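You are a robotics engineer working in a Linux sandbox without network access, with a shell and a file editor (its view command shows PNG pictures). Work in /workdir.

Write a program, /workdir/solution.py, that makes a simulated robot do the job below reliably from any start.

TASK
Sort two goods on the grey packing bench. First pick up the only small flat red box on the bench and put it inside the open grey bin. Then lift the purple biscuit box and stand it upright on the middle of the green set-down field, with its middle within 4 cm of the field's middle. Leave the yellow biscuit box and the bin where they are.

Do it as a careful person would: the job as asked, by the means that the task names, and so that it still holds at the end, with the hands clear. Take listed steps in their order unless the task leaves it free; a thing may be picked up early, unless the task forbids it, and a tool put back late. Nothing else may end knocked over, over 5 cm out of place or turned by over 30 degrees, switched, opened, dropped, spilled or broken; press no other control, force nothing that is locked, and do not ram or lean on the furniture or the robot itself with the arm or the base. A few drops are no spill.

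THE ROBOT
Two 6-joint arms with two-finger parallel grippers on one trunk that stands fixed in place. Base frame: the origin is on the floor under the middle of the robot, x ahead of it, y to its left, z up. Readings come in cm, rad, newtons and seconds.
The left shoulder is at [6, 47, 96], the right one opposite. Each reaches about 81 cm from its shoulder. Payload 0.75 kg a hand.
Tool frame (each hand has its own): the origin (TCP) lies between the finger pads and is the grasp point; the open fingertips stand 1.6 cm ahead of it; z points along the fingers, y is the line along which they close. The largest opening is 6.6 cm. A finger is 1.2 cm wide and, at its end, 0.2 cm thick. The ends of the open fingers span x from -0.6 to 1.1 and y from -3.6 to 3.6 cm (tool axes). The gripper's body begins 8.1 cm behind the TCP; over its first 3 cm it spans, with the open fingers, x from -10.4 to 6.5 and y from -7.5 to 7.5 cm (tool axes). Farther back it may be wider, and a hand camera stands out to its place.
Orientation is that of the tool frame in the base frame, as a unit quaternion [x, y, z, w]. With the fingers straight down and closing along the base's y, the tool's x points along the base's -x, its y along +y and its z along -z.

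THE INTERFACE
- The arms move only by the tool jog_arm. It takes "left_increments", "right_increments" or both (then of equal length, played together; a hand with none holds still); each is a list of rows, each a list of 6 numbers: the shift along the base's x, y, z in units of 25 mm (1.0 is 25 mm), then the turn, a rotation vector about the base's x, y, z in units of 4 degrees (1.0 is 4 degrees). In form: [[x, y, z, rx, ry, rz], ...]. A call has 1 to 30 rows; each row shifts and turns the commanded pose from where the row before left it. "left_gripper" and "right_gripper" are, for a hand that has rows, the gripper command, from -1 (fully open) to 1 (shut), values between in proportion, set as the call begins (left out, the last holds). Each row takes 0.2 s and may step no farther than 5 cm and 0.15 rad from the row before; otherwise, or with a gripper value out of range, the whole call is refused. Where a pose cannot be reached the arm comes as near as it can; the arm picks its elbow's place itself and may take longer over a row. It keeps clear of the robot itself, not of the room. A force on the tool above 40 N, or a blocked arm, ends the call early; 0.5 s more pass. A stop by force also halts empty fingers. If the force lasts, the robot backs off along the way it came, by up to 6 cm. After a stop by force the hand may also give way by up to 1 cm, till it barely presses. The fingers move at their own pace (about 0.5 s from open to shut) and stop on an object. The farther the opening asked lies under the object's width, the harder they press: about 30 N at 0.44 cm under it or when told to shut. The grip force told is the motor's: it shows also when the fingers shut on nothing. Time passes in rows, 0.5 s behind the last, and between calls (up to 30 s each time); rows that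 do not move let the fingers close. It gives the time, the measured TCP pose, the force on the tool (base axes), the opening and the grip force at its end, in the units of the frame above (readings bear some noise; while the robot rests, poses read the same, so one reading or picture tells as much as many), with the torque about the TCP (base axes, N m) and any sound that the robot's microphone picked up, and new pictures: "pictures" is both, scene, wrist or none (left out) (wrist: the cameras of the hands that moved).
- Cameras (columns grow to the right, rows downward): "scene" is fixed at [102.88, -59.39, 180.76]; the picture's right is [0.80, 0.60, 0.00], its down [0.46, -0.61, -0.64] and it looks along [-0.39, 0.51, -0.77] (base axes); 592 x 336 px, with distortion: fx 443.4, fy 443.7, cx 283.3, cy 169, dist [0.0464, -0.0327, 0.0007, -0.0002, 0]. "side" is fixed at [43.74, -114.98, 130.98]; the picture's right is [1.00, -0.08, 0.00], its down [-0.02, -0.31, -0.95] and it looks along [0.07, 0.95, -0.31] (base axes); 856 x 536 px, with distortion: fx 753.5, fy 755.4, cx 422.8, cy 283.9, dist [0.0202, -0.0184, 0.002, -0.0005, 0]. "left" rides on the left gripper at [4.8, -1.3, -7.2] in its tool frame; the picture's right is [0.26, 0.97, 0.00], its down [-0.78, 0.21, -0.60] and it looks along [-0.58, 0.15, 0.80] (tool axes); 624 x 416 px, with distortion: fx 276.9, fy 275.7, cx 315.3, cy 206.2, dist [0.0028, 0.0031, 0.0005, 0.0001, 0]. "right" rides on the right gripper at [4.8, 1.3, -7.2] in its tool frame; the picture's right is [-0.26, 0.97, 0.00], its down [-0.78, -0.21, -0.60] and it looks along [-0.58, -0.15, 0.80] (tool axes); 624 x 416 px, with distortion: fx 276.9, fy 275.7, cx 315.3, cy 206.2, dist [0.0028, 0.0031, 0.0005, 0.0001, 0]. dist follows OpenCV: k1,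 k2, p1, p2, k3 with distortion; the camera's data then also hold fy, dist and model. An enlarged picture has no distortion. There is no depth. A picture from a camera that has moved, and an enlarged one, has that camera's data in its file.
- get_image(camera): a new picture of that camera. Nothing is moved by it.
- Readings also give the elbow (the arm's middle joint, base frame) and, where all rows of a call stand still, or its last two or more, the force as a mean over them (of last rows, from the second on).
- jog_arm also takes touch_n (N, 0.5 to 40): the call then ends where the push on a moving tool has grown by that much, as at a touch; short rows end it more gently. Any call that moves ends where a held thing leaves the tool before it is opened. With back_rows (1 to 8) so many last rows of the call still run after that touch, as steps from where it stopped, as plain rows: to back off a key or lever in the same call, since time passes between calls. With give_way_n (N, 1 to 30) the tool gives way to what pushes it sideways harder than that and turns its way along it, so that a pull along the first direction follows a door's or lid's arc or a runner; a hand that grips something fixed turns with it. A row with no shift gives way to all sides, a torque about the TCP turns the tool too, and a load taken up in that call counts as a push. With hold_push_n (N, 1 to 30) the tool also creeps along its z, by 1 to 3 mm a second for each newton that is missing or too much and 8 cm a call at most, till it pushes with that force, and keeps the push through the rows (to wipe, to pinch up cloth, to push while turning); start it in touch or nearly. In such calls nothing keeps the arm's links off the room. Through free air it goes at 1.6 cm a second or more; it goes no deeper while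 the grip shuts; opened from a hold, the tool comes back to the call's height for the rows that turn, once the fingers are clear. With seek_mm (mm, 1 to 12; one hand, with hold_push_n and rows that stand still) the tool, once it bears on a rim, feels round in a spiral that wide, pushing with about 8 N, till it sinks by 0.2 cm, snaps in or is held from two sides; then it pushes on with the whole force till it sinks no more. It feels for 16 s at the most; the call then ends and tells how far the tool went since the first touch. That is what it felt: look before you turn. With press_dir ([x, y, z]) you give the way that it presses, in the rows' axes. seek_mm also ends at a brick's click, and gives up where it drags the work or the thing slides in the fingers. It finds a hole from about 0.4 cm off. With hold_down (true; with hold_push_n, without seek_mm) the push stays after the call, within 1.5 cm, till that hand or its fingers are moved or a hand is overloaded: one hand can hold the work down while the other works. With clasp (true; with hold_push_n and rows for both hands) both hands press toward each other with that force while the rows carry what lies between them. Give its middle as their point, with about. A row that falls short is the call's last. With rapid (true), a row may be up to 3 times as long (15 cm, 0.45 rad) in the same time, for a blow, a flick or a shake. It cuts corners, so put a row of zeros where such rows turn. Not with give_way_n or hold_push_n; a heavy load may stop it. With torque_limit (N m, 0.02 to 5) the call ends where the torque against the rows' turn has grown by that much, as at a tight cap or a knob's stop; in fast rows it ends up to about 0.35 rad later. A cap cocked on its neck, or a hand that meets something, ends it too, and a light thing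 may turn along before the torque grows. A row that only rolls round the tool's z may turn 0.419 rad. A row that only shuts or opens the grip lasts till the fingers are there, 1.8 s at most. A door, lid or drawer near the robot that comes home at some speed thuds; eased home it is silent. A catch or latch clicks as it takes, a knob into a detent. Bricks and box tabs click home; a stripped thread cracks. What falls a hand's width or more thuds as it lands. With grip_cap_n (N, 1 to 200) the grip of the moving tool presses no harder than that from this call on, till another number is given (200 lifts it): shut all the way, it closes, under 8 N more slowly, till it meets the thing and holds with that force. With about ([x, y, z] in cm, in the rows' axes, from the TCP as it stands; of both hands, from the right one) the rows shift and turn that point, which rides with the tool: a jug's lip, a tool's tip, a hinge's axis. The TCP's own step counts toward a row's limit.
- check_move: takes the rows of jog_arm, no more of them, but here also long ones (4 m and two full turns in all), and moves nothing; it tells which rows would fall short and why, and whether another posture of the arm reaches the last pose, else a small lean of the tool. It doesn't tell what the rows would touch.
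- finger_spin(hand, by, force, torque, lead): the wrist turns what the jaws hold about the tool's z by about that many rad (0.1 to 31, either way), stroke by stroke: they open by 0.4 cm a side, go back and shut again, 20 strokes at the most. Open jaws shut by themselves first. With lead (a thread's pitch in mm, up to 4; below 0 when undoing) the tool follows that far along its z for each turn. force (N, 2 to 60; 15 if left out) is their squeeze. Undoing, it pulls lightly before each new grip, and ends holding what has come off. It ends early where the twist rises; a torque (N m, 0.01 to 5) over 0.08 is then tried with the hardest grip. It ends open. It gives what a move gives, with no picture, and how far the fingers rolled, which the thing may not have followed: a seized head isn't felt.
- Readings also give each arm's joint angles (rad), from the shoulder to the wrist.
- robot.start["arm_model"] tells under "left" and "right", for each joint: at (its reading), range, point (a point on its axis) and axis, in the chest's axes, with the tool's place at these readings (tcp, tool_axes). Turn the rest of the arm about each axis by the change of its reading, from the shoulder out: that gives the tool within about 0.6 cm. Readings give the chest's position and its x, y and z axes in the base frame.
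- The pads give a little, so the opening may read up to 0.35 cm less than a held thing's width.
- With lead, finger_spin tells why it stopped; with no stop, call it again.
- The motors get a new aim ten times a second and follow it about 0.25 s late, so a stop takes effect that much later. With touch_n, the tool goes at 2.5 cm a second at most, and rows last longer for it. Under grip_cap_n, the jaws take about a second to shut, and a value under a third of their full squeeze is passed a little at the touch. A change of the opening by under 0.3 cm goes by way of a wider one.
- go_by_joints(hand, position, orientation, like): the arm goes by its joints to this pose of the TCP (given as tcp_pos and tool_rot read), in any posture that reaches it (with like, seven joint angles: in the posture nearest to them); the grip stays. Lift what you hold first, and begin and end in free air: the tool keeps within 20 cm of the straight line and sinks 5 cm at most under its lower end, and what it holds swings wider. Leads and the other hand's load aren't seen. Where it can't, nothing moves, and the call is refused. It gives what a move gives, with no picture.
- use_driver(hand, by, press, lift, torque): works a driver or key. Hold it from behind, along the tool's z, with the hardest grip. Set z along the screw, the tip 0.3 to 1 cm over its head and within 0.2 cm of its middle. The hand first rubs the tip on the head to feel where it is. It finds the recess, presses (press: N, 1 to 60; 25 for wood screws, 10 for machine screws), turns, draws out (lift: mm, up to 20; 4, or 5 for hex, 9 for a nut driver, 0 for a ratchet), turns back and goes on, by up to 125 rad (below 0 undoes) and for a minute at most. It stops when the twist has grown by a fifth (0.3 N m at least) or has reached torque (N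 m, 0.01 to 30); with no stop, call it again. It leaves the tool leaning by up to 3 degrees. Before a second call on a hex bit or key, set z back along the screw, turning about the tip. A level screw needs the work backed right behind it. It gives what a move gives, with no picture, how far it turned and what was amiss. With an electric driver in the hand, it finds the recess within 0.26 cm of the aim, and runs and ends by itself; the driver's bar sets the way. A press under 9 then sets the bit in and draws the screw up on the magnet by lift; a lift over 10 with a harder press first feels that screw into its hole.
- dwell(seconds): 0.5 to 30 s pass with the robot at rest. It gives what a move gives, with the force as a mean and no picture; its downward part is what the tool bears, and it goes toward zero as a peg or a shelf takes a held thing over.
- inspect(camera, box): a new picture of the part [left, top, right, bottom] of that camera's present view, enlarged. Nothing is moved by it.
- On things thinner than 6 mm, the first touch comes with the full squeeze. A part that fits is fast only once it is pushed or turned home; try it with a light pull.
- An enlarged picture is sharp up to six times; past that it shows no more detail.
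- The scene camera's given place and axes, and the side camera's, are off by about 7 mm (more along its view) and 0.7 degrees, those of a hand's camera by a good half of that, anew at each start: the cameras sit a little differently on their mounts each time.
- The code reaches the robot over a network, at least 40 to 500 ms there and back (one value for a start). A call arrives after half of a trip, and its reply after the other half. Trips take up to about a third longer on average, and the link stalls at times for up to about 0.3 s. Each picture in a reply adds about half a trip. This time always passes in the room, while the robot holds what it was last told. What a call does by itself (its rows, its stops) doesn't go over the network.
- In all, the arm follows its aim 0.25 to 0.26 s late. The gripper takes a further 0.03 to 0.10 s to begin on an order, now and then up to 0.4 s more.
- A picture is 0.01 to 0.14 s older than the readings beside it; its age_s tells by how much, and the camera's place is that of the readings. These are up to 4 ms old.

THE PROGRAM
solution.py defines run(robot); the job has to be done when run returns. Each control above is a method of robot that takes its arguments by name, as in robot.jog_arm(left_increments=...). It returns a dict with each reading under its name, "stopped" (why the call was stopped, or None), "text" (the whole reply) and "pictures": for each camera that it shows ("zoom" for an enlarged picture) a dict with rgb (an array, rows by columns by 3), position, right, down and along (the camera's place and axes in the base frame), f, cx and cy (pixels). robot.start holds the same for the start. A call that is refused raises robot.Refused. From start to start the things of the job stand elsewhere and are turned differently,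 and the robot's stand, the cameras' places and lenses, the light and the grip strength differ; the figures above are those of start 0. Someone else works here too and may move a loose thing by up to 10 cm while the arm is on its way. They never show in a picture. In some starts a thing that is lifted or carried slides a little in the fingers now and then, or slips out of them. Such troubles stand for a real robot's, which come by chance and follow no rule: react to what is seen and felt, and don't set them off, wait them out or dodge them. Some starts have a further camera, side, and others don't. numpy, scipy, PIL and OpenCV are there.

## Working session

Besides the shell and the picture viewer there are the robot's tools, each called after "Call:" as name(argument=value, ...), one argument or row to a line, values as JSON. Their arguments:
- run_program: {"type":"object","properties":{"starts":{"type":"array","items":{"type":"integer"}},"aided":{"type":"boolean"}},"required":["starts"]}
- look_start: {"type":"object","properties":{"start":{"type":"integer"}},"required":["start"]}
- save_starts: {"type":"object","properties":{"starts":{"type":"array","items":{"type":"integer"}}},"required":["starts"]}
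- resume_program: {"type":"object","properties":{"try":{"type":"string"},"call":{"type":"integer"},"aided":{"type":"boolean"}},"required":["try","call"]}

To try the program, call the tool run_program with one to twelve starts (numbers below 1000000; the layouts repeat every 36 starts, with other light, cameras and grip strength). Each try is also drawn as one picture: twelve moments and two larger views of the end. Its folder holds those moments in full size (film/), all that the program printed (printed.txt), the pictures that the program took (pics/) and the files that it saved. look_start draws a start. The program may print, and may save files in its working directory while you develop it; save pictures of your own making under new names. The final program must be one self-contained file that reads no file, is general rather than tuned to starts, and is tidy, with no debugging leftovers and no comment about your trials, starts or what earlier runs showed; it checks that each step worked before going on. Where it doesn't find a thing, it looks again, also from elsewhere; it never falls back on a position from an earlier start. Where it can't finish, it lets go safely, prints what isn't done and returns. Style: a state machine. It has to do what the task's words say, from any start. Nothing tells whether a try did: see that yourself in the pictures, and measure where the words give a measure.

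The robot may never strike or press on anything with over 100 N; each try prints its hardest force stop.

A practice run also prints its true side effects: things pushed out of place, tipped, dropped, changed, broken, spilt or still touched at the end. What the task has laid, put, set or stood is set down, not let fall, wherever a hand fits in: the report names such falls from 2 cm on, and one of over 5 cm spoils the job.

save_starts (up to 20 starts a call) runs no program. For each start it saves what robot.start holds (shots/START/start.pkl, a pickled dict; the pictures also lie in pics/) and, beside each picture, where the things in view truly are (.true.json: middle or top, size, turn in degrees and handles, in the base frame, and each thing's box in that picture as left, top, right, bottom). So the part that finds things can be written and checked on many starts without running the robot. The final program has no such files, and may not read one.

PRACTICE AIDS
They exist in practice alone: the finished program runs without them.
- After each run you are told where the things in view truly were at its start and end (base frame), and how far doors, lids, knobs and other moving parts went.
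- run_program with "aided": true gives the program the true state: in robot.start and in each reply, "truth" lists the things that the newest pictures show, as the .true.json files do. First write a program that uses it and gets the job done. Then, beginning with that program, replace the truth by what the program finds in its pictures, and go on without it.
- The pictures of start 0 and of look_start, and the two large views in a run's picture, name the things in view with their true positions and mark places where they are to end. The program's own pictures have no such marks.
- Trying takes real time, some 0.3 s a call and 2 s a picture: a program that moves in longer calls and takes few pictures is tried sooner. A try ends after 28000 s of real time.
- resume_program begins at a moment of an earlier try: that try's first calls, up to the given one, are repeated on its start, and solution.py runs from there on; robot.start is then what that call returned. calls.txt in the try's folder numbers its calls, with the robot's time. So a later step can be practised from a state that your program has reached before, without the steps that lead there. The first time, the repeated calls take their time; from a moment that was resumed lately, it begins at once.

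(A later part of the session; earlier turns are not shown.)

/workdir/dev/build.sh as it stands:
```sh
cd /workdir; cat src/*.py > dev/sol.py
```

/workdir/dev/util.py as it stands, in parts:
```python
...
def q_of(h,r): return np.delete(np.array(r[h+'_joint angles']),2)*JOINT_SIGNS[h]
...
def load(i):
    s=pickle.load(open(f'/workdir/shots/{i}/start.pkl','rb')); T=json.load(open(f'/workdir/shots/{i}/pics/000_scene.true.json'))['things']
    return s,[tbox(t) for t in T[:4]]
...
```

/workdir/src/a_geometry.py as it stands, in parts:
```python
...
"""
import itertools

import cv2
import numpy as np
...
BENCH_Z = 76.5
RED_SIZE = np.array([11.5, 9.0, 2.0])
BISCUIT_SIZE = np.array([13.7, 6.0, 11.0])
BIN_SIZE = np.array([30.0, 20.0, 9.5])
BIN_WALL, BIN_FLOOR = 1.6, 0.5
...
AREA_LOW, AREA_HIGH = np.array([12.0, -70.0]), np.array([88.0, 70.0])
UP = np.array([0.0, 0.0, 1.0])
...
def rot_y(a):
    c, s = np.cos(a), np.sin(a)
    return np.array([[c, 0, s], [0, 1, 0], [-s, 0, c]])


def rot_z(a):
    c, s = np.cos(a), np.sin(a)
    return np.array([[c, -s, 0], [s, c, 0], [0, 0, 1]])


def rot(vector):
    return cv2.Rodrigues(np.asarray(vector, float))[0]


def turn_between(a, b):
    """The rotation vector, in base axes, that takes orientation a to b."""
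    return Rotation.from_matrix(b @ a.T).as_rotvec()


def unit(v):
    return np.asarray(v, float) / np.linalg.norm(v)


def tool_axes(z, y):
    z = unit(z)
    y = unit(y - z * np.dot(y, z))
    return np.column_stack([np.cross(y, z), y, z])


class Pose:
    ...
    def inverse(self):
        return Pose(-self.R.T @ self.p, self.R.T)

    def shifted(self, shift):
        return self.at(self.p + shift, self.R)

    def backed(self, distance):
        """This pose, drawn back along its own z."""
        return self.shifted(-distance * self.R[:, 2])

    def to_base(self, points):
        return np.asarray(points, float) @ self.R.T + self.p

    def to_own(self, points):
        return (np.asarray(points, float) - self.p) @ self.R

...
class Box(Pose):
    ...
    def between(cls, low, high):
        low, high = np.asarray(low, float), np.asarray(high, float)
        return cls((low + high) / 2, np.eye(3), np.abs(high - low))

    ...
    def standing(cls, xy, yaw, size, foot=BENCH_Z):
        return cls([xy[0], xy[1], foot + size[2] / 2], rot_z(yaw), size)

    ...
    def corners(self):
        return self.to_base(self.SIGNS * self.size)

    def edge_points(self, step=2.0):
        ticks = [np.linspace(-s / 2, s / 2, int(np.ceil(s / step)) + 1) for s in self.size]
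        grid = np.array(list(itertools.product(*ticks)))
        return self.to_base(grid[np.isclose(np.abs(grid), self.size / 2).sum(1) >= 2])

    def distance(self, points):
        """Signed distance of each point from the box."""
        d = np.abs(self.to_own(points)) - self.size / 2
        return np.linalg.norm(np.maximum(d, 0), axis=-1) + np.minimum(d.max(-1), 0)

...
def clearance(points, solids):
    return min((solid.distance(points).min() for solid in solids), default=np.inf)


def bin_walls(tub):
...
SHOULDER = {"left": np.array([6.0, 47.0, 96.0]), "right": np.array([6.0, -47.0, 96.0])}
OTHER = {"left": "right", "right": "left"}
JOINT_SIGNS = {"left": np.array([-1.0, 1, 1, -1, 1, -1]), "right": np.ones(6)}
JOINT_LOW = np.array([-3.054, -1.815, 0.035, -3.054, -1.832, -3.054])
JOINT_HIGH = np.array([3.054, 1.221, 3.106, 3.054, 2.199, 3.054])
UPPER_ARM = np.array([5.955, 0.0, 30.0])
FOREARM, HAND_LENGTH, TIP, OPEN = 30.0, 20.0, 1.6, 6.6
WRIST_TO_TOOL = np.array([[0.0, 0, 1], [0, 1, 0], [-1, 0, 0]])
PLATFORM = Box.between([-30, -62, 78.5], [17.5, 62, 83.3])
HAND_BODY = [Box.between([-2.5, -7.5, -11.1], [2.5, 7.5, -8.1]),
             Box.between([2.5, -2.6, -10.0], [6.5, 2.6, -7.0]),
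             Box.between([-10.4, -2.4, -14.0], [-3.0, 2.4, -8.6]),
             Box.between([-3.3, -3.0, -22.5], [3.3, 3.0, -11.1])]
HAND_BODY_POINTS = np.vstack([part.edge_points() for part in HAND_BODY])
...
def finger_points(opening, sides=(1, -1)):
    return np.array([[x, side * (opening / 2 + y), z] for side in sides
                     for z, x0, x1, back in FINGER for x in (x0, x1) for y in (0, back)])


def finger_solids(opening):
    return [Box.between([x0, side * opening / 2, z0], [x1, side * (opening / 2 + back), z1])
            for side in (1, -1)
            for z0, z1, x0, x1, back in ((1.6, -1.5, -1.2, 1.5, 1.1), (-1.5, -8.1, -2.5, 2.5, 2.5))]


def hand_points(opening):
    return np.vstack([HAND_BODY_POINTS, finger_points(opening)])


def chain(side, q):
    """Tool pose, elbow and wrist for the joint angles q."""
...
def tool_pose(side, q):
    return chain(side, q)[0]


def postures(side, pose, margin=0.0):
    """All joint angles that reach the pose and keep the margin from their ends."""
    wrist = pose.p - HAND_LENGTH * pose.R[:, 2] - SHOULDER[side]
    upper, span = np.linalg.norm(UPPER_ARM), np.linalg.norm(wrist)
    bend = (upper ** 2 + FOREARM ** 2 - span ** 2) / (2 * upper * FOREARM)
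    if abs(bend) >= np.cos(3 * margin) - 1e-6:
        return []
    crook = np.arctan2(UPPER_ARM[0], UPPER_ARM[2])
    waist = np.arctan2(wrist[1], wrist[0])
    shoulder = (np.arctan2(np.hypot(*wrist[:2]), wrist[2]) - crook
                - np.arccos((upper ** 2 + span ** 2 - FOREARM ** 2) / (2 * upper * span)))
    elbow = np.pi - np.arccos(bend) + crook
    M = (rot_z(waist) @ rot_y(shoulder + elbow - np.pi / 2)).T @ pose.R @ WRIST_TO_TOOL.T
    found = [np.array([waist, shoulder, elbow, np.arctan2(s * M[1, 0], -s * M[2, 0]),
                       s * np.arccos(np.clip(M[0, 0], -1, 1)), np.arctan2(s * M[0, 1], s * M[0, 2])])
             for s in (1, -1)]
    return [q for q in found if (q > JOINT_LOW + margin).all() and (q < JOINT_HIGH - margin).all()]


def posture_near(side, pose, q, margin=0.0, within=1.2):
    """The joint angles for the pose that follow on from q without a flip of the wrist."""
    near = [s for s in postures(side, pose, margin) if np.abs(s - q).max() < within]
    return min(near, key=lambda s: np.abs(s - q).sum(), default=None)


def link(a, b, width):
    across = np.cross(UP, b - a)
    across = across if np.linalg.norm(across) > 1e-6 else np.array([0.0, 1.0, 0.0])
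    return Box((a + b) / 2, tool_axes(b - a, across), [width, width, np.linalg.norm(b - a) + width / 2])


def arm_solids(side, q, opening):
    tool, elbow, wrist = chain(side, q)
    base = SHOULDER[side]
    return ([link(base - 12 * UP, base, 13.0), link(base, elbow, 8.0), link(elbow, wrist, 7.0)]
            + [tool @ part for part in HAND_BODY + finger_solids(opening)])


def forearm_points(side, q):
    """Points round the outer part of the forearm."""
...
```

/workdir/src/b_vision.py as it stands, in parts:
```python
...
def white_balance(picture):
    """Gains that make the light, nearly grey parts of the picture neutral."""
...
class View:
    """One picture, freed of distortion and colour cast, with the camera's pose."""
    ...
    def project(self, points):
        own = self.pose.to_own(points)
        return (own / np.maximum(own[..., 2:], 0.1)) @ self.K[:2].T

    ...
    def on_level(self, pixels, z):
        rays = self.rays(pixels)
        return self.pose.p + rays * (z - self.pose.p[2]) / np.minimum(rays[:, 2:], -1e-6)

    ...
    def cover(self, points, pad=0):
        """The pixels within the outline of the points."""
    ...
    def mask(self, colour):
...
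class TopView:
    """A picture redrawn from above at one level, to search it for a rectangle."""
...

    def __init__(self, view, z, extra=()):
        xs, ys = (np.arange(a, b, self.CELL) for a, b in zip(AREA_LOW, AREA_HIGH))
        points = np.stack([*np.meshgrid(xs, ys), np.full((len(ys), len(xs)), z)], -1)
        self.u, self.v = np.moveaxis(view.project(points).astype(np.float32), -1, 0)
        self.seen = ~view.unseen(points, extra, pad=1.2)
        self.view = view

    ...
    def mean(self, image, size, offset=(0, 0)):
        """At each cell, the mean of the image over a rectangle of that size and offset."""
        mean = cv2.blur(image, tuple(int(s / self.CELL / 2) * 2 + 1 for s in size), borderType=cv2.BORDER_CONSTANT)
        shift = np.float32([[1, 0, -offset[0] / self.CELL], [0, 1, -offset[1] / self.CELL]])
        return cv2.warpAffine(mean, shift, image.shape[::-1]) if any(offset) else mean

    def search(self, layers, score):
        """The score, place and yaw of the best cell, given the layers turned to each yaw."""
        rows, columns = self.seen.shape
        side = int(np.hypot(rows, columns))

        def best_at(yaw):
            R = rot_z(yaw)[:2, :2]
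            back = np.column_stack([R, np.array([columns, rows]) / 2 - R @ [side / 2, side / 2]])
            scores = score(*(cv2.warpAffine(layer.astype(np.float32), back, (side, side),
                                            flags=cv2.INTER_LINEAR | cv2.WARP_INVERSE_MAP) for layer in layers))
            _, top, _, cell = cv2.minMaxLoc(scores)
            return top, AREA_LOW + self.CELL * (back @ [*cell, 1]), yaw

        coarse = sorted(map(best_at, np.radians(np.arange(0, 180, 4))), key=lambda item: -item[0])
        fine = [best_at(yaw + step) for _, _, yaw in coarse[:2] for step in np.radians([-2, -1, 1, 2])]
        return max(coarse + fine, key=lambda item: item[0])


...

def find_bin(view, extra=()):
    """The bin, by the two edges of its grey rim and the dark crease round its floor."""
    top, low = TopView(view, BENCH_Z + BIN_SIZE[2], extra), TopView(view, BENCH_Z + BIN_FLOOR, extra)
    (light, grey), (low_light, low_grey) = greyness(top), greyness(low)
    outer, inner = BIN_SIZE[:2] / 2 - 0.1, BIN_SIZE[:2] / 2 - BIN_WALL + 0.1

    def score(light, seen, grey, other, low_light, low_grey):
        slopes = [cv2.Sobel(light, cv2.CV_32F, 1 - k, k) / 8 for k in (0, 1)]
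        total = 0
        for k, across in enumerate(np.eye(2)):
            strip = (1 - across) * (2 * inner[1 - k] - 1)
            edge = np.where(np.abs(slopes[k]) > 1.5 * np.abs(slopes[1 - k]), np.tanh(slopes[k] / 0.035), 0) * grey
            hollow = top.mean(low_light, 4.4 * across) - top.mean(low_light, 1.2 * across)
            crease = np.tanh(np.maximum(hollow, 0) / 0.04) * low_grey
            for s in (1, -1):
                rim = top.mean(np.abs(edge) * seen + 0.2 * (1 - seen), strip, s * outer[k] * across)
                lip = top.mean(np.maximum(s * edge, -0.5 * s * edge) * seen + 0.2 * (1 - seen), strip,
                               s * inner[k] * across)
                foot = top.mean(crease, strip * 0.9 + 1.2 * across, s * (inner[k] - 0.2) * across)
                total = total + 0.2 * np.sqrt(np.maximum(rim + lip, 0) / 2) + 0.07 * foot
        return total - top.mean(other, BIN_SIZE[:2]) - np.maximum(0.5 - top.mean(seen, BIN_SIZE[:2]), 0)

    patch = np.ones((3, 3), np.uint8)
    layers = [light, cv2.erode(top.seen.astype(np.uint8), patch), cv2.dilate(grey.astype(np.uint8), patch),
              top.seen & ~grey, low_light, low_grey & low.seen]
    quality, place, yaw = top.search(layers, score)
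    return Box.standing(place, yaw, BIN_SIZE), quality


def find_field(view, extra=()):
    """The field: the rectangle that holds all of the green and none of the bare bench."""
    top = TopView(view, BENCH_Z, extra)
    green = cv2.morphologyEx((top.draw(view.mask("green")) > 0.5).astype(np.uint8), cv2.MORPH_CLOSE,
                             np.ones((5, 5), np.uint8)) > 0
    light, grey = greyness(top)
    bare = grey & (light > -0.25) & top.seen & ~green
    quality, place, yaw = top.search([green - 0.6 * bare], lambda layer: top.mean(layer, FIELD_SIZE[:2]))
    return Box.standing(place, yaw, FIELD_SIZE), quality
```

```bash
cd /workdir && python - <<'E'
s=open('src/a_geometry.py').read()
s=s.replace("import itertools\n","import itertools\nfrom collections import namedtuple\n")
s=s.replace('''PLATFORM = Box.between([-30, -62, 78.5], [17.5, 62, 83.3])
''','''CROOK = np.arctan2(UPPER_ARM[0], UPPER_ARM[2])
PLATFORM = Box.between([-30, -62, 78.5], [17.5, 62, 83.3])
''')
s=s.replace("    crook = np.arctan2(UPPER_ARM[0], UPPER_ARM[2])\n","").replace("- crook","- CROOK").replace("+ crook","+ CROOK")
s=s.replace('''def link(a, b, width):''','''def line(side, q, goal, step):
    """Joint angles, a step apart, that take the tool straight to the goal; None if it can't."""
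    start = tool_pose(side, q)
    shift, turn = goal.p - start.p, turn_between(start.R, goal.R)
    count = int(max(np.linalg.norm(shift), 25 * np.linalg.norm(turn)) / step) + 1
    path = []
    for share in np.arange(1, count + 1) / count:
        q = posture_near(side, Pose(start.p + share * shift, rot(share * turn) @ start.R), q, 0.03, 0.6)
        if q is None:
            return None
        path.append(q)
    return path


def sweep(side, a, b):
    """Joint angles from a to b, close enough for one row each."""
    places = [tool_pose(side, q).p for q in np.linspace(a, b, 9)]
    length = np.linalg.norm(np.diff(places, axis=0), axis=1).sum()
    return list(np.linspace(a, b, int(max(length / 3.0, np.linalg.norm(b - a) / 0.11)) + 2)[1:])


def link(a, b, width):''')
s=s.replace('''def arm_solids(side, q, opening):
    tool, elbow, wrist = chain(side, q)
    base = SHOULDER[side]
    return ([link(base - 12 * UP, base, 13.0), link(base, elbow, 8.0), link(elbow, wrist, 7.0)]
''','''def shoulder_solid(side):
    return link(SHOULDER[side] - 12 * UP, SHOULDER[side], 13.0)


def arm_solids(side, q, opening):
    tool, elbow, wrist = chain(side, q)
    return ([shoulder_solid(side), link(SHOULDER[side], elbow, 8.0), link(elbow, wrist, 7.0)]
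''')
open('src/a_geometry.py','w').write(s)

s=open('src/b_vision.py').read()
s=s.replace('''    def __init__(self, view, z, extra=()):
        xs, ys = (np.arange(a, b, self.CELL) for a, b in zip(AREA_LOW, AREA_HIGH))
''','''    def __init__(self, view, z, extra=(), near=None):
        self.low, high = (AREA_LOW, AREA_HIGH) if near is None else (near[:2] - 30, near[:2] + 30)
        xs, ys = (np.arange(a, b, self.CELL) for a, b in zip(self.low, high))
''').replace("return top, AREA_LOW + self.CELL","return top, self.low + self.CELL")
s=s.replace('''def find_bin(view, extra=()):''','''def find_bin(view, extra=(), near=None):''')
s=s.replace("top, low = TopView(view, BENCH_Z + BIN_SIZE[2], extra), TopView(view, BENCH_Z + BIN_FLOOR, extra)","top, low = (TopView(view, BENCH_Z + height, extra, near) for height in (BIN_SIZE[2], BIN_FLOOR))")
s=s.replace('''def find_field(view, extra=()):''','''def find_field(view, extra=(), near=None):''').replace("top = TopView(view, BENCH_Z, extra)","top = TopView(view, BENCH_Z, extra, near)")
s=s.replace("np.radians(np.arange(0, 180, 4))","np.radians(np.arange(0, 180, 5))")
s+='''def red_in_bin(view, tub, extra):
    """How much red (cm2) shows through the bin's opening."""
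    rows, columns = np.nonzero(view.mask("red"))
    if not len(rows):
        return 0.0
    rim = view.on_level(np.column_stack([columns, rows]), BENCH_Z + BIN_SIZE[2])
    inside = (np.abs(tub.to_own(rim)[:, :2]) < BIN_SIZE[:2] / 2 - BIN_WALL + 0.5).all(1) & ~view.unseen(rim, extra)
    return inside.sum() * (view.depth(tub.p) / view.K[0, 0]) ** 2


'''
open('src/b_vision.py','w').write(s)
E
cat > src/c_mount.py <<'E'
class HandCamera:
    """A hand's camera, whose seat on the tool is set right by where it sees the fingertips."""

    # The ends of the open fingers as a camera on the tool's +y side sees them: four corners
    # of each outline, carried along the line of sight into the plane of the tips.
    OUTLINES = np.array([[[0.39, 4.73], [0.89, 3.31], [0.0, 3.29], [-1.88, 3.98]],
                         [[0.38, -5.18], [0.89, -3.29], [-0.02, -3.28], [-2.07, -4.55]]])
    SHIFTS = np.stack(np.meshgrid(*[np.arange(-26, 26.1, 0.5)] * 2), -1).reshape(-1, 1, 2)

    def __init__(self, picture, tool):
        self.gains = white_balance(picture)
        self.given = self.mount = tool.inverse() @ View(picture, self.gains).pose
        self.outlines = np.dstack([self.OUTLINES * [1, np.sign(self.given.p[1])], np.full((2, 4), TIP)])
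        self.evidence = np.zeros((2, len(self.SHIFTS)))
        self.in_tool = self.view(picture, Pose(np.zeros(3)), OPEN)

    def view(self, picture, tool, opening):
        """The picture placed in the room, with the parts that the fingers fill marked blind."""
        view = View(picture, self.gains)
        if opening > OPEN - 0.08:
            self._learn_mount(view)
        view.pose = tool @ self.mount
        for side in (1, -1):
            points = finger_points(opening, [side])
            points = tool.to_base(np.vstack([points, points[-4:] - [0, 0, 1.6]]))
            view.blind |= view.cover(points[view.depth(points) > 0.6], pad=3)
        return view

    def _learn_mount(self, view):
        view.pose = self.given
        light = np.log(cv2.GaussianBlur(view.rgb.mean(-1), (0, 0), 0.8) + 80).astype(np.float32)
        slopes = np.dstack([cv2.Sobel(light, cv2.CV_32F, 1 - k, k) / 8 for k in (0, 1)])
        for evidence, outline in zip(self.evidence, view.project(self.outlines)):
            for a, b in zip(outline, outline[1:]):
                normal = unit((b - a)[::-1] * [1, -1])
                normal *= np.sign(normal @ (a - outline.mean(0)))
                edge = np.tanh(slopes @ normal / 0.2).astype(np.float32)
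                places = (np.linspace(a, b, 16)[1:-1] + self.SHIFTS).astype(np.float32)
                evidence += cv2.remap(edge, places, None, cv2.INTER_LINEAR).mean(1)
        offsets = self.SHIFTS[self.evidence.argmax(1)].ravel()
        tips = self.outlines[:, 1:3].mean(1)
        moves = np.column_stack([(view.project(tips - 0.01 * axis) - view.project(tips)).ravel() / 0.01
                                 for axis in np.eye(3)])
        shift = np.linalg.solve(moves.T @ moves + np.eye(3) * 4, moves.T @ offsets)
        if np.abs(moves @ shift - offsets).max() < 4:
            self.mount = self.given.shifted(shift)


E
cat > src/d_motion.py <<'E'
# -------------------------------------------------------------------------- motion


class Setback(Exception):
    """A step has not worked; the message says how."""


class Space:
    """What one arm, with the thing in its hand, has to keep clear of."""
    WANTED = 4.5

    def __init__(self, side, solids, opening=OPEN, load=None):
        self.side = side
        self.points = np.vstack([hand_points(opening)] + ([load.edge_points()] if load else []))
        self.centres = np.array([[solid.p] for solid in solids])
        self.halves = np.array([[solid.size / 2] for solid in solids])
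        self.axes = np.array([solid.R for solid in solids])

    def gap(self, points):
        outside = np.maximum(np.abs((points - self.centres) @ self.axes) - self.halves, 0)
        return np.sqrt(np.einsum("ijk,ijk->ij", outside, outside).min())

    def room(self, q):
        tool, forearm = tool_pose(self.side, q), forearm_points(self.side, q)
        if abs(q[4]) > 1.4 and clearance(tool.to_own(forearm), HAND_BODY[:3]) < 0.8:
            return 0.0
        return self.gap(np.vstack([tool.to_base(self.points), forearm]))

    def route(self, start, goal):
        """Postures that lead from start to goal, with less room only near the two ends."""
        ends = [(tool_pose(self.side, q).p, self.room(q)) for q in (start, goal)]

        def free(a, b):
            for q in sweep(self.side, a, b):
                place = tool_pose(self.side, q).p
                least = min(room + 0.25 * np.linalg.norm(place - end) for end, room in ends)
                if self.room(q) < min(least, self.WANTED) - 0.6:
                    return False
            return True

        def raised(q, by):
            return [np.maximum(q - [0, by, 0, 0, 0, 0], JOINT_LOW + 0.1)] if by else []

        lifts = sorted(itertools.product((0, 0.15, 0.35, 0.6), repeat=2), key=sum)
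        chance = np.random.default_rng(0)
        for attempt in range(400):
            first, last = lifts[attempt % len(lifts)]
            detour = []
            if attempt >= len(lifts):
                via = start + (goal - start) * chance.random(6) + chance.normal(0, 0.3, 6) - [0, 0.35, 0, 0, 0, 0]
                detour = [np.clip(via, JOINT_LOW + 0.15, JOINT_HIGH - 0.15)]
            way = [start] + raised(start, first) + detour + raised(goal, last) + [goal]
            if all(free(a, b) for a, b in zip(way, way[1:])):
                return way[1:]
        raise Setback(f"the {self.side} arm has no free way")


class Arm:
    """One arm. Its joints trail their command, so the command is made to lead them."""

    def __init__(self, robot, side):
        self.robot, self.side = robot, side
        self._read(robot.start)
        self._forget_command()

    def _read(self, reply):
        self.q = np.delete(reply[f"{self.side}_joint angles"], 2) * JOINT_SIGNS[self.side]
        self.tool = tool_pose(self.side, self.q)
        self.opening = reply[f"{self.side}_opening"]

    def _forget_command(self):
        self.aim, self.way, self.extra = self.q, np.ones(6, int), np.zeros((2, 6))

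    def _lead(self, q):
        """How far ahead of q the command has to be, for the way that each joint is turning."""
        tool, elbow, wrist = chain(self.side, q)
        hand, out = (tool.p + wrist) / 2, rot_z(q[0])[:, 0]
        far, near = (hand - SHOULDER[self.side]) @ out, (hand - elbow) @ out
        usual = np.array([[-0.004, -0.0009 * far, -0.007 - 0.00033 * near, -0.005, -0.005, -0.005],
                          [0.004, 0.0117 - 0.00033 * far, 0.003, 0.005, 0.005, 0.005]])
        return (usual + self.extra)[self.way, range(6)]

    def _aims(self, path):
        aims, mark = [], self.q
        for q in path:
            moved = np.abs(q - mark) > 0.0009
            self.way, mark = np.where(moved, q > mark, self.way).astype(int), np.where(moved, q, mark)
            aims.append(q + self._lead(q))
        return aims

    def _take(self, reply, goal):
        self._read(reply)
        if reply["stopped"] or np.linalg.norm(self.tool.p - tool_pose(self.side, goal).p) > 4.5:
            self._forget_command()
            raise Setback(f"the {self.side} arm was stopped: {reply['stopped'] or 'it fell short'}")

    def _jog(self, rows, **options):
        return self.robot.jog_arm(**{f"{self.side}_increments": np.asarray(rows, float).tolist()}, **options)

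    def follow(self, path):
        rows, pose = [], tool_pose(self.side, self.aim)
        for q, aim in zip(path, self._aims(path)):
            last, pose = pose, tool_pose(self.side, aim)
            shift, turn = pose.p - last.p, turn_between(last.R, pose.R)
            parts = int(max(np.linalg.norm(shift) / 4.8, np.linalg.norm(turn) / 0.145)) + 1
            rows += [(q, np.concatenate([shift / 2.5, np.degrees(turn) / 4]) / parts)] * parts
        self.aim = aim
        for first in range(0, len(rows), 30):
            goals, increments = zip(*rows[first:first + 30])
            self._take(self._jog(increments), goals[-1])
        self.extra[self.way, range(6)] += np.clip(self.aim - self.q - self._lead(self.q), -0.03, 0.03)

    def _swing(self, goal):
        """Go by the joints, which rows cannot be trusted to do through a straight wrist."""
        for q in np.linspace(self.q, goal, int(np.abs(goal - self.q).max() / 1.0) + 2)[1:]:
            self.extra[:] = 0
            aim = self._aims([q])[0]
            pose = tool_pose(self.side, aim)
            reply = self.robot.go_by_joints(hand=self.side, position=pose.p.tolist(),
                                            orientation=Rotation.from_matrix(pose.R).as_quat().tolist(),
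                                            like=np.insert(aim * JOINT_SIGNS[self.side], 2, 0).tolist())
            self.aim = aim
            self._take(reply, q)

    def travel(self, goal, space):
        if np.abs(goal - self.q).max() < 0.03:
            return
        for q in space.route(self.q, goal):
            path = sweep(self.side, self.q, q)
            if min(abs(step[4]) for step in path) < 0.2 and np.abs(q - self.q)[3:].max() > 0.3:
                self._swing(q)
            else:
                self.follow(path)

    def straight(self, goal, step=1.2, within=None):
        """Move the tool along a line, and then correct it until it is that near the goal."""
        for _ in range(4 if within else 1):
            path = line(self.side, self.q, goal, step)
            if path is None:
                raise Setback(f"the {self.side} arm cannot reach")
            self.follow(path)
            if within and np.linalg.norm(self.tool.p - goal.p) < within:
                return

    def feel(self, start, shift, point, step=0.6):
        """Move from start by shift in small steps, until that point of the tool is held up.

        Returns how far it got by then, or None if nothing was in the way.
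        """
        length, ahead = np.linalg.norm(shift), unit(shift)
        for gone in np.linspace(0, length, int(np.ceil(length / step)) + 1)[1:]:
            goal, learnt = start.shifted(gone * ahead), self.extra.copy()
            for _ in range(2):
                self.straight(goal)
                short = (goal.to_base(point) - self.tool.to_base(point)) @ ahead
                if short < 0.3:
                    break
            else:
                self.extra = learnt
                self.follow([self.q])
                return gone - short
        return None

    def set_fingers(self, opening):
        """Open the fingers that far (0 shuts them), and wait until they have come to rest."""
        for _ in range(4):
            before = self.opening
            self._take(self._jog(np.zeros((4, 6)), **{f"{self.side}_gripper": 1 - 2 * opening / OPEN}), self.q)
            if abs(self.opening - opening) < 0.1 or abs(self.opening - before) < 0.05:
                return

    def refresh(self):
        self._read(self.robot.dwell(seconds=0.5))


E
cat > src/e_plans.py <<'E'
# ------------------------------------------------------------------------ planning

# `grip` is the tool's pose in the box's frame, `box` where the box then is, `q` the posture.
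Plan = namedtuple("Plan", "cost side grip box q")
BENCH = Box.between([10, -150, 60], [150, 150, BENCH_Z])
RED_RELEASE, RED_STANDOFF, RED_HOVER = 3.8, 3.5, 12.0
BISCUIT_DEPTH, BISCUIT_HOVER = 2.0, 5.0


def red_grip(edge, slant, along, depth, flip):
    """A pinch across the flat box's thickness, over one of its edges, with the tips that deep."""
    inward = rot_z(edge * np.pi / 2)
    tips = inward @ [depth - RED_SIZE[edge % 2] / 2, along, 0]
    return Pose(tips, tool_axes(inward @ rot_z(slant)[:, 0], flip * UP)).backed(TIP)


def biscuit_grip(end, tilt, along, flip):
    """A grip from above across the upright box's width, leaning toward one of its ends."""
    return Pose([-end * along, 0, BISCUIT_SIZE[2] / 2 - BISCUIT_DEPTH],
                tool_axes([end * np.sin(tilt), 0, -np.cos(tilt)], np.array([0, flip, 0])))


def biscuit_standoff(grip):
    """How far back from its grip the hand has its tips just over the box."""
    return TIP + (BISCUIT_DEPTH + 1.3) / -grip.R[2, 2]


def strain(q):
    """The cost of a posture near full stretch, near the end of a joint, or with a straight wrist."""
    slack = np.minimum(q - JOINT_LOW, JOINT_HIGH - q).min()
    return (8 * max(0, 0.95 + CROOK - q[2]) ** 2 + 20 * max(0, 0.4 - slack) ** 2
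            + 20 * max(0, 0.5 - abs(q[4])) ** 2)


def crowding(room, least=1.5):
    return np.inf if room < least else 0.6 * max(0, 4 - room) ** 2


def reach(side, pose, *also):
    """Strain and posture of each way to reach the pose, and from there the other poses."""
    for q in postures(side, pose, 0.14):
        others = [posture_near(side, other, q, 0.1) for other in also]
        if all(other is not None for other in others):
            yield max(map(strain, [q] + others)), q


def cheapest(plans):
    return min((plan for plan in plans if plan and plan.cost < np.inf), key=lambda plan: plan.cost, default=None)


class Planner:
    """Chooses grips and places among the things found so far."""

    def __init__(self, things, arms, cameras):
        self.things, self.arms, self.cameras = things, arms, cameras
        self.chance, self.variety = np.random.default_rng(0), 0.0

    def whim(self):
        """A chance cost, which makes a second attempt differ from the first."""
        return self.variety * self.chance.random()

    def solids(self, side, without=()):
        """What stands in the way of this arm; "arm" in `without` leaves out the other one."""
        solids = [BENCH, PLATFORM, shoulder_solid(side)]
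        if "field" in self.things:
            x, y, _ = self.things["field"].p
            solids += [Box.between([x + 9.5, -150, BENCH_Z], [150, y + 14, 87.5]),
                       Box.between([x + 27, -150, BENCH_Z], [150, 150, 94]),
                       Box.between([10, y + 72, BENCH_Z], [150, 150, 87.5])]
        else:
            solids.append(Box.between([20, -150, BENCH_Z], [150, 150, 90]))
        for name, box in self.things.items():
            if name != "field" and name not in without:
                solids += bin_walls(box) if name == "bin" else [box]
        if "arm" not in without:
            other = self.arms[OTHER[side]]
            solids += arm_solids(other.side, other.q, other.opening)
        return solids

    def space(self, side, without=(), **options):
        return Space(side, self.solids(side, without), **options)

    def turning(self, side, q):
        return 0.06 * np.abs(q - self.arms[side].q).sum()

    def look(self, plan, space):
        """A posture some way short of the grip from which the hand's camera sees the box."""
        goal, points = plan.box @ plan.grip, plan.box.edge_points()
        rises = (5.0, 2.5) if abs(goal.R[2, 2]) < 0.3 else (0.0, 2.5)
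        looks = []
        for back, across, rise in itertools.product((11.0, 8.5), (0.0, 3.5, 7.0), rises):
            pose = goal.backed(back).shifted(across * goal.R[:, 0] + rise * UP)
            q = posture_near(plan.side, pose, plan.q, 0.08)
            if q is not None:
                unseen = self.cameras[plan.side].in_tool.unseen(pose.to_own(points)).mean()
                cost = 8 * unseen + 0.05 * across + 0.1 * abs(rise - rises[0]) + 0.3 * strain(q)
                looks.append(plan._replace(cost=cost + crowding(space.room(q) - 1.0), q=q))
        return cheapest(looks)

    def pinch(self):
        """How to take the flat box off the upright one, if possible with a hand that reaches the bin."""
        red, biscuit = self.things["red"], self.things["biscuit"]
        support, fingers = red.inverse() @ biscuit, finger_points(OPEN)
        spaces = {side: self.space(side, ["red", "biscuit"]) for side in SHOULDER}
        plans = []
        for edge, slant, along, flip in itertools.product(range(4), np.radians(np.arange(-60, 61, 15)),
                                                          (0, -2.5, 2.5), (1, -1)):
            depth = next((depth for depth in np.arange(2.6, 1.25, -0.1) if support.distance(
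                red_grip(edge, slant, along, depth, flip).to_base(fingers)).min() > 0.45), None)
            if depth is None:
                continue
            grip = red_grip(edge, slant, along, depth, flip)
            pose = red @ grip
            cost = 2 * max(0, 2.2 - depth) + 0.1 * abs(along + 2.5 * np.sin(slant)) + slant ** 2 + self.whim()
            cost += crowding(biscuit.distance(pose.to_base(HAND_BODY_POINTS)).min() + 1.0)
            for side, space in spaces.items():
                for effort, q in reach(side, pose, pose.backed(RED_STANDOFF), pose.shifted(6 * UP)):
                    room = min(space.room(q), space.gap(pose.backed(RED_STANDOFF).to_base(space.points)))
                    plans.append(Plan(cost + effort + crowding(room) + self.turning(side, q), side, grip, red, q))
        ranked = []
        for side in SHOULDER:
            space = self.space(side)
            own = sorted((plan for plan in plans if plan.side == side and plan.cost < np.inf), key=lambda p: p.cost)
            for plan in itertools.islice((plan for plan in own if self.look(plan, space)), 6):
                lay = self.lay(side, plan.grip)
                ranked.append(plan._replace(cost=plan.cost + min(lay.cost if lay else np.inf, 3.5)))
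        return cheapest(ranked)

    def lay(self, side, grip):
        """How to stand the held flat box on the bin's floor, at a slope, so that it tips flat."""
        tub = self.things["bin"]
        space = self.space(side, ["red", "arm"], opening=RED_RELEASE)
        inner = BIN_SIZE[:2] / 2 - BIN_WALL
        best = Plan(np.inf, side, grip, None, None)
        for edge, face in itertools.product(range(4), (1, -1)):
            frame = rot_z(edge * np.pi / 2) @ np.diag([1, face, face])
            if frame[:, 0] @ grip.R[:, 2] < 0.45:
                continue
            half = RED_SIZE[edge % 2] / 2
            for heading, u, v in itertools.product(np.radians(np.arange(0, 360, 15)), (0, -3, 3, -6, 6), (0, -1.5, 1.5)):
                flat = Box([u, v, 0], rot_z(heading) @ frame.T, RED_SIZE)
                margin = (inner - np.abs(flat.corners()[:, :2])).min()
                fit = crowding(margin + 0.6, 2.0) + 0.3 * (face < 0) + self.whim()
                foot = tub.to_base([u + half * np.cos(heading), v + half * np.sin(heading), BIN_FLOOR - BIN_SIZE[2] / 2])
                for slope in np.radians([35, 43, 51, 60, 70]):
                    cost = fit + 0.25 * half * np.sin(slope)
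                    if cost >= best.cost:
                        break
                    R = tub.R @ rot_z(heading) @ rot_y(slope)
                    box = Box(foot + R @ [-half, 0, RED_SIZE[2] / 2], R @ frame.T, RED_SIZE)
                    pose = box @ grip
                    for effort, q in reach(side, pose, pose.shifted(RED_HOVER * UP), pose.backed(5.0)):
                        if cost + effort < best.cost:
                            total = cost + effort + crowding(space.room(q))
                            best = min(best, Plan(total, side, grip, box, q), key=lambda plan: plan.cost)
        return cheapest([best])

    def hand_over(self, giver, grip):
        """Plans for the giving and the taking hand, with a grip that suits the bin if there is one."""
        taker = OTHER[giver]
        lays, grips = {}, []
        for edge, slant, flip in itertools.product(range(4), (0, -25, 25), (1, -1)):
            other = red_grip(edge, np.radians(slant), 0, 3.0, flip)
            if clearance(other.to_base(finger_points(OPEN)), [grip @ part for part in finger_solids(OPEN)]) < 1.2:
                continue
            if (edge % 2, slant * flip) not in lays:
                lay = self.lay(taker, other)
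                lays[edge % 2, slant * flip] = lay.cost if lay else 20.0
            grips.append((lays[edge % 2, slant * flip] + 0.01 * abs(slant), other))
        fixed = {side: self.solids(side, ["red", "arm"]) for side in SHOULDER}
        giving_space, options = Space(giver, fixed[giver]), []
        for x, y, z, yaw in itertools.product((30, 37, 44), (-14, 0, 14), (100, 106), np.radians(np.arange(0, 360, 20))):
            box = Box([x, y, z], rot_z(yaw), RED_SIZE)
            for effort, q in reach(giver, box @ grip, (box @ grip).backed(7.0)):
                give = Plan(effort + crowding(giving_space.room(q) - 2.0) + self.turning(giver, q), giver, grip, box, q)
                for lay_cost, other in grips if give.cost < np.inf else ():
                    for effort, q in reach(taker, box @ other, (box @ other).backed(9.0)):
                        cost = give.cost + lay_cost + effort + self.turning(taker, q) + self.whim()
                        options.append((give, Plan(cost, taker, other, box, q)))
        best = (np.inf, None)
        for give, take in sorted(options, key=lambda option: option[1].cost):
            if take.cost >= best[0]:
                break
            partner = arm_solids(giver, give.q, OPEN)[:-len(finger_solids(OPEN))]
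            space = Space(taker, fixed[taker] + partner)
            cost = take.cost + crowding(space.room(take.q) - 1.5)
            if cost < best[0] and self.look(take, space):
                best = (cost, (give, take))
        return best[1]

    def biscuit_grips(self, biscuit):
        """The ways to grip the upright box where it stands, the best first."""
        plans = []
        for side in SHOULDER:
            space = self.space(side, ["biscuit"])
            for end, tilt, along, flip in itertools.product((1, -1), np.radians([0, 15, 30, 42, 54]), (0, 2, 4), (1, -1)):
                grip = biscuit_grip(end, tilt, along, flip)
                pose = biscuit @ grip
                cost = 1.2 * tilt ** 2 + 0.05 * along ** 2 + self.whim()
                cost += crowding(biscuit.distance(pose.to_base(HAND_BODY_POINTS)).min() + 1.5, 2.5)
                for effort, q in reach(side, pose, pose.backed(8.5), pose.shifted(BISCUIT_HOVER * UP)):
                    plans.append(Plan(cost + effort + crowding(space.room(q)) + self.turning(side, q),
                                      side, grip, biscuit, q))
        return sorted((plan for plan in plans if plan.cost < np.inf), key=lambda plan: plan.cost)

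    def stand(self, side, grip, boxes, start):
        """The best of these places (cost, box) for the held upright box, coming from the posture `start`."""
        space, plans = self.space(side, ["biscuit", "arm"]), []
        for cost, box in boxes:
            pose = box @ grip
            for effort, q in reach(side, pose, pose.backed(biscuit_standoff(grip)), pose.shifted(BISCUIT_HOVER * UP)):
                beside = space.gap(box.shifted(5 * UP).edge_points())
                total = cost + effort + crowding(space.room(q)) + crowding(beside + 1.0) + 0.15 * np.abs(q - start).sum()
                plans.append(Plan(total, side, grip, box, q))
        return cheapest(plans)

    def field_places(self):
        field = self.things["field"]
        return [(0.8 * np.hypot(*shift) + 0.3 * abs(np.sin(2 * turn)),
                 Box.standing(field.p[:2] + shift, field.yaw + turn, BISCUIT_SIZE))
                for shift in ((0, 0), (-1.2, 0), (-0.8, -1.2)) for turn in np.radians(np.arange(0, 360, 15))]

    def bench_places(self):
        """Places on the near side of the field, where the bench is bare."""
        field = self.things["field"]
        return [(0.0, Box.standing(field.p[:2] + shift, yaw, BISCUIT_SIZE))
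                for shift in itertools.product((-22, -14, -6), (-8, 2, 12)) for yaw in np.arange(12) * np.pi / 6]

    def move_to_field(self, biscuit, tries=14):
        """Plans to grip the upright box and to stand it on the field with the same grip."""
        best, places = (np.inf, None), self.field_places()
        for take in self.biscuit_grips(biscuit):
            if take.cost >= best[0] or not tries:
                break
            put = self.stand(take.side, take.grip, places, take.q)
            if put and self.look(take, self.space(take.side, ["biscuit"])):
                best = min(best, (take.cost + put.cost, (take, put)), key=lambda option: option[0])
                tries -= 1
        return best

    def move_biscuit(self):
        """Plans to take the upright box to the field, or else to a place from which that can be done."""
        biscuit = self.things["biscuit"]
        direct = self.move_to_field(biscuit)
        if direct[0] < 9:
            return direct[1]
        onward = {}
        for _, box in self.bench_places():
            key = (*box.p[:2].round(), round(np.degrees(box.yaw)) % 180)
            if key not in onward:
                onward[key] = self.move_to_field(box, tries=1)[0]
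        places = [(onward[(*box.p[:2].round(), round(np.degrees(box.yaw)) % 180)], box) for _, box in self.bench_places()]
        options = [direct]
        for take in self.biscuit_grips(biscuit)[:8]:
            put = self.stand(take.side, take.grip, [place for place in places if place[0] < 9], take.q)
            if put and self.look(take, self.space(take.side, ["biscuit"])):
                options.append((take.cost + put.cost + 2, (take, put)))
        return min(options, key=lambda option: option[0])[1]


E
sh dev/build.sh; cd dev; cat > p1.py <<'E'
from util import *
class FA:
    def __init__(s,side): s.side=side; s.q=np.array([0.8*(1 if side=='left' else -1),-0.45,1.75,0,1.75,0]); s.opening=6.6
def setup(i,move=None):
    s,T=load(i); tr=json.load(open(f'/workdir/shots/{i}/pics/000_scene.true.json'))['things']
    things=dict(red=T[0],bin=T[1],biscuit=T[2],field=T[3])
    things['yellow']=Box.standing(T[3].p[:2]+[-2,65],0,[15,15,11])
    arms={h:FA(h) for h in OTHER}; cams={h:HandCamera(s['pictures'][h],tool_pose(h,q_of(h,s))) for h in OTHER}
    return Planner(things,arms,cams)
def gd(g):
    z=g.R[:,2]; return 'hd%4.0f p%s'%(np.degrees(np.arctan2(z[1],z[0])),np.round(g.to_base([0,0,1.6])[:2],1))
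def slope(p): return np.degrees(np.arccos(abs(p.box.R[2,2])))
if __name__=='__main__':
  for i in [int(a) for a in sys.argv[1:]] or range(36):
    P=setup(i); t0=time.time(); pk=P.pinch(); t1=time.time(); out='%2d '%i
    if pk is None: out+='NO PINCH'
    else:
        out+='%s %.1f %s'%(pk.side[0],pk.cost,gd(pk.grip)); lay=P.lay(pk.side,pk.grip)
        if not lay or lay.cost>3.5:
            P.arms[pk.side].q=pk.q; ho=P.hand_over(pk.side,pk.grip); P.arms[pk.side]=FA(pk.side)
            if ho: out+=' pass %.1f %.1f %s %s'%(ho[0].cost,ho[1].cost,ho[0].box.p,gd(ho[1].grip)); lay=P.lay(ho[1].side,ho[1].grip)
            else: out+=' NO PASS'
        out+=' lay %s %.1f sl %.0f'%(lay.side[0],lay.cost,slope(lay)) if lay else ' NO LAY'
    t2=time.time(); del P.things['red']; mv=P.move_biscuit(); t3=time.time()
    out+=' | B %s %.1f %.1f tilt %.0f d %.0f'%(mv[0].side[0],mv[0].cost,mv[1].cost,np.degrees(np.arccos(-mv[0].grip.R[2,2])),np.linalg.norm((mv[1].box.p-P.things['field'].p)[:2])) if mv else ' NO B'
    print(out,'t %.0f %.0f %.0f'%(t1-t0,t2-t1,t3-t2),flush=True)
E
(python p1.py $(seq 0 17) > /tmp/o1 2>&1 &  python p1.py $(seq 18 35) > /tmp/o2 2>&1; wait); cat /tmp/o1 /tmp/o2
```

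```text
 0 r 4.0 hd   0 p[-3.5  0. ] pass 0.1 9.5 [ 37.  14. 106.] hd 155 p[ 2.8 -0. ] lay l 8.8 sl 60 | B r 1.3 0.4 tilt 42 d 0 t 4 3 1
 1 r 3.9 hd 180 p[ 3.5 -0. ] pass 0.2 1.6 [ 37.  14. 100.] hd   0 p[-2.7  0. ] lay l 1.1 sl 51 | B r 0.7 0.4 tilt 30 d 0 t 2 3 1
 2 r 5.4 hd -45 p[-4.   2.5] pass 0.1 5.6 [ 44. -14. 100.] hd 155 p[ 2.8 -0. ] lay l 5.2 sl 60 | B r 0.8 0.9 tilt 30 d 0 t 6 3 1
 3 r 4.2 hd 180 p[ 3.5 -0. ] pass 0.1 1.6 [ 44.  14. 106.] hd   0 p[-2.7  0. ] lay l 1.2 sl 51 | B r 1.1 0.3 tilt 30 d 0 t 12 4 0
 4 r 4.2 hd 165 p[ 3.6 -0. ] pass 0.1 1.6 [ 44. -14. 100.] hd   0 p[-2.7  0. ] lay l 1.1 sl 51 | B r 0.3 0.7 tilt 15 d 0 t 4 4 1
 5 r 3.8 hd   0 p[-3.5  0. ] pass 0.1 5.0 [ 30.  14. 100.] hd-155 p[ 2.7 -0. ] lay l 4.1 sl 70 | B r 0.8 0.6 tilt 30 d 0 t 2 4 1
 6 r 4.6 hd-150 p[3.8 2.5] pass 0.2 1.6 [ 37.   0. 106.] hd   0 p[-2.7  0. ] lay l 1.1 sl 51 | B r 0.6 0.5 tilt 30 d 0 t 6 4 1
 7 r 4.3 hd  15 p[-3.6  0. ] pass 0.1 1.7 [ 30.   0. 100.] hd 180 p[ 2.7 -0. ] lay l 1.3 sl 60 | B r 1.9 0.4 tilt 42 d 0 t 12 5 1
 8 r 6.5 hd -60 p[-4.1  0. ] pass 0.1 1.6 [ 30.   0. 100.] hd 180 p[ 2.7 -0. ] lay l 1.1 sl 51 | B r 0.8 0.8 tilt 30 d 0 t 5 3 1
 9 r 3.9 hd   0 p[-3.5  0. ] pass 0.1 1.5 [ 37.  14. 100.] hd 180 p[ 2.7 -0. ] lay l 1.1 sl 51 | B l 1.6 1.8 tilt 30 d 18 t 6 3 11
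10 r 4.3 hd 165 p[ 3.6 -0. ] pass 0.2 5.8 [ 44.  14. 100.] hd -25 p[-2.8  0. ] lay l 5.1 sl 60 | B r 1.1 1.1 tilt 15 d 0 t 4 3 0
11 r 5.0 hd 150 p[ 3.8 -2.5] pass 0.1 1.6 [ 30.   0. 100.] hd   0 p[-2.7  0. ] lay l 1.1 sl 51 | B r 0.5 0.6 tilt 15 d 0 t 5 4 1
12 l 2.1 hd   0 p[-3.5  0. ] lay l 1.6 sl 60 | B r 1.0 0.8 tilt 30 d 0 t 2 0 1
13 r 4.3 hd  15 p[-3.6  0. ] pass 0.1 1.6 [ 37.   0. 100.] hd 180 p[ 2.7 -0. ] lay l 1.3 sl 60 | B r 3.4 0.6 tilt 15 d 0 t 3 4 1
14 l 1.7 hd 180 p[ 3.5 -0. ] lay l 1.3 sl 60 | B r 0.8 0.4 tilt 30 d 0 t 3 0 0
15 l 4.6 hd 165 p[ 3.6 -2.5] lay l 1.4 sl 70 | B r 0.7 0.5 tilt 30 d 0 t 5 0 1
16 l 5.3 hd-120 p[4.1 2.5] lay l 2.5 sl 70 | B r 0.4 0.5 tilt 15 d 0 t 12 1 2
17 l 3.4 hd 180 p[3.5 2.5] lay l 1.2 sl 60 | B r 0.7 0.3 tilt 30 d 0 t 2 0 1
18 l 3.7 hd -15 p[-3.6  2.5] lay l 1.4 sl 70 | B r 0.8 0.6 tilt 30 d 0 t 3 0 1
19 r 4.1 hd   0 p[-3.5  0. ] pass 0.3 1.7 [ 44.  14. 100.] hd 180 p[ 2.7 -0. ] lay l 1.1 sl 51 | B r 0.5 0.7 tilt 30 d 0 t 2 3 1
20 r 3.8 hd 180 p[ 3.5 -0. ] pass 0.2 2.9 [ 37.   0. 100.] hd   0 p[-2.7  0. ] lay l 2.4 sl 51 | B r 0.4 0.7 tilt 15 d 0 t 6 3 1
21 l 2.3 hd   0 p[-3.5  0. ] lay l 1.2 sl 60 | B r 0.5 0.7 tilt 15 d 0 t 2 0 1
22 r 4.0 hd   0 p[-3.5  0. ] pass 0.1 2.1 [ 37.   0. 100.] hd 180 p[ 2.7 -0. ] lay l 1.7 sl 60 | B r 2.0 0.5 tilt 42 d 0 t 1 4 1
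23 l 3.7 hd  30 p[-3.9  0. ] lay l 1.4 sl 70 | B r 0.6 0.2 tilt 15 d 0 t 10 1 1
24 r 4.2 hd -15 p[-3.6  0. ] pass 0.2 1.6 [ 44.  14. 106.] hd 180 p[ 2.7 -0. ] lay l 1.1 sl 51 | B r 0.8 0.3 tilt 30 d 0 t 5 4 1
25 r 4.3 hd -15 p[-3.6  0. ] pass 0.1 1.6 [ 44.  14. 106.] hd 180 p[ 2.7 -0. ] lay l 1.2 sl 51 | B r 1.3 0.2 tilt 42 d 0 t 1 3 1
26 l 1.7 hd   0 p[-3.6  0. ] lay l 1.2 sl 60 | B r 1.2 0.7 tilt 30 d 0 t 3 0 0
27 l 3.7 hd-165 p[ 3.6 -0. ] lay l 1.6 sl 51 | B r 0.8 0.3 tilt 30 d 0 t 4 0 1
28 r 5.5 hd -45 p[-4.   2.5] pass 0.1 2.9 [ 30.   0. 106.] hd 180 p[ 2.7 -0. ] lay l 2.4 sl 51 | B r 0.5 0.6 tilt 30 d 0 t 7 4 1
29 l 3.9 hd 180 p[3.5 2.5] lay l 1.2 sl 60 | B r 0.3 0.5 tilt 15 d 0 t 3 0 1
30 r 4.2 hd -15 p[-3.6  0. ] pass 0.2 1.6 [ 44.  14. 106.] hd 180 p[ 2.7 -0. ] lay l 1.1 sl 51 | B r 0.4 1.0 tilt 15 d 0 t 2 4 1
31 r 3.9 hd   0 p[-3.5  0. ] pass 0.1 1.5 [ 37.  14. 100.] hd 180 p[ 2.7 -0. ] lay l 1.1 sl 51 | B l 1.2 1.7 tilt 42 d 18 t 1 4 11
32 r 4.0 hd 180 p[ 3.5 -0. ] pass 0.2 1.6 [ 37.  14. 100.] hd   0 p[-2.7  0. ] lay l 1.2 sl 51 | B r 1.0 0.6 tilt 42 d 0 t 2 5 1
33 r 3.8 hd   0 p[-3.5  0. ] pass 0.2 1.6 [ 44.  14. 106.] hd 180 p[ 2.7 -0. ] lay l 1.1 sl 51 | B r 0.7 0.7 tilt 30 d 0 t 7 3 1
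34 r 3.8 hd 180 p[ 3.5 -0. ] pass 0.2 2.1 [ 37.   0. 100.] hd -25 p[-2.8  0. ] lay l 1.4 sl 70 | B r 0.4 0.5 tilt 15 d 0 t 2 3 2
35 r 4.8 hd 150 p[ 3.8 -2.5] pass 0.1 1.7 [ 30.   0. 100.] hd   0 p[-2.7  0. ] lay l 1.2 sl 51 | B r 0.5 0.6 tilt 15 d 0 t 4 4 1
```

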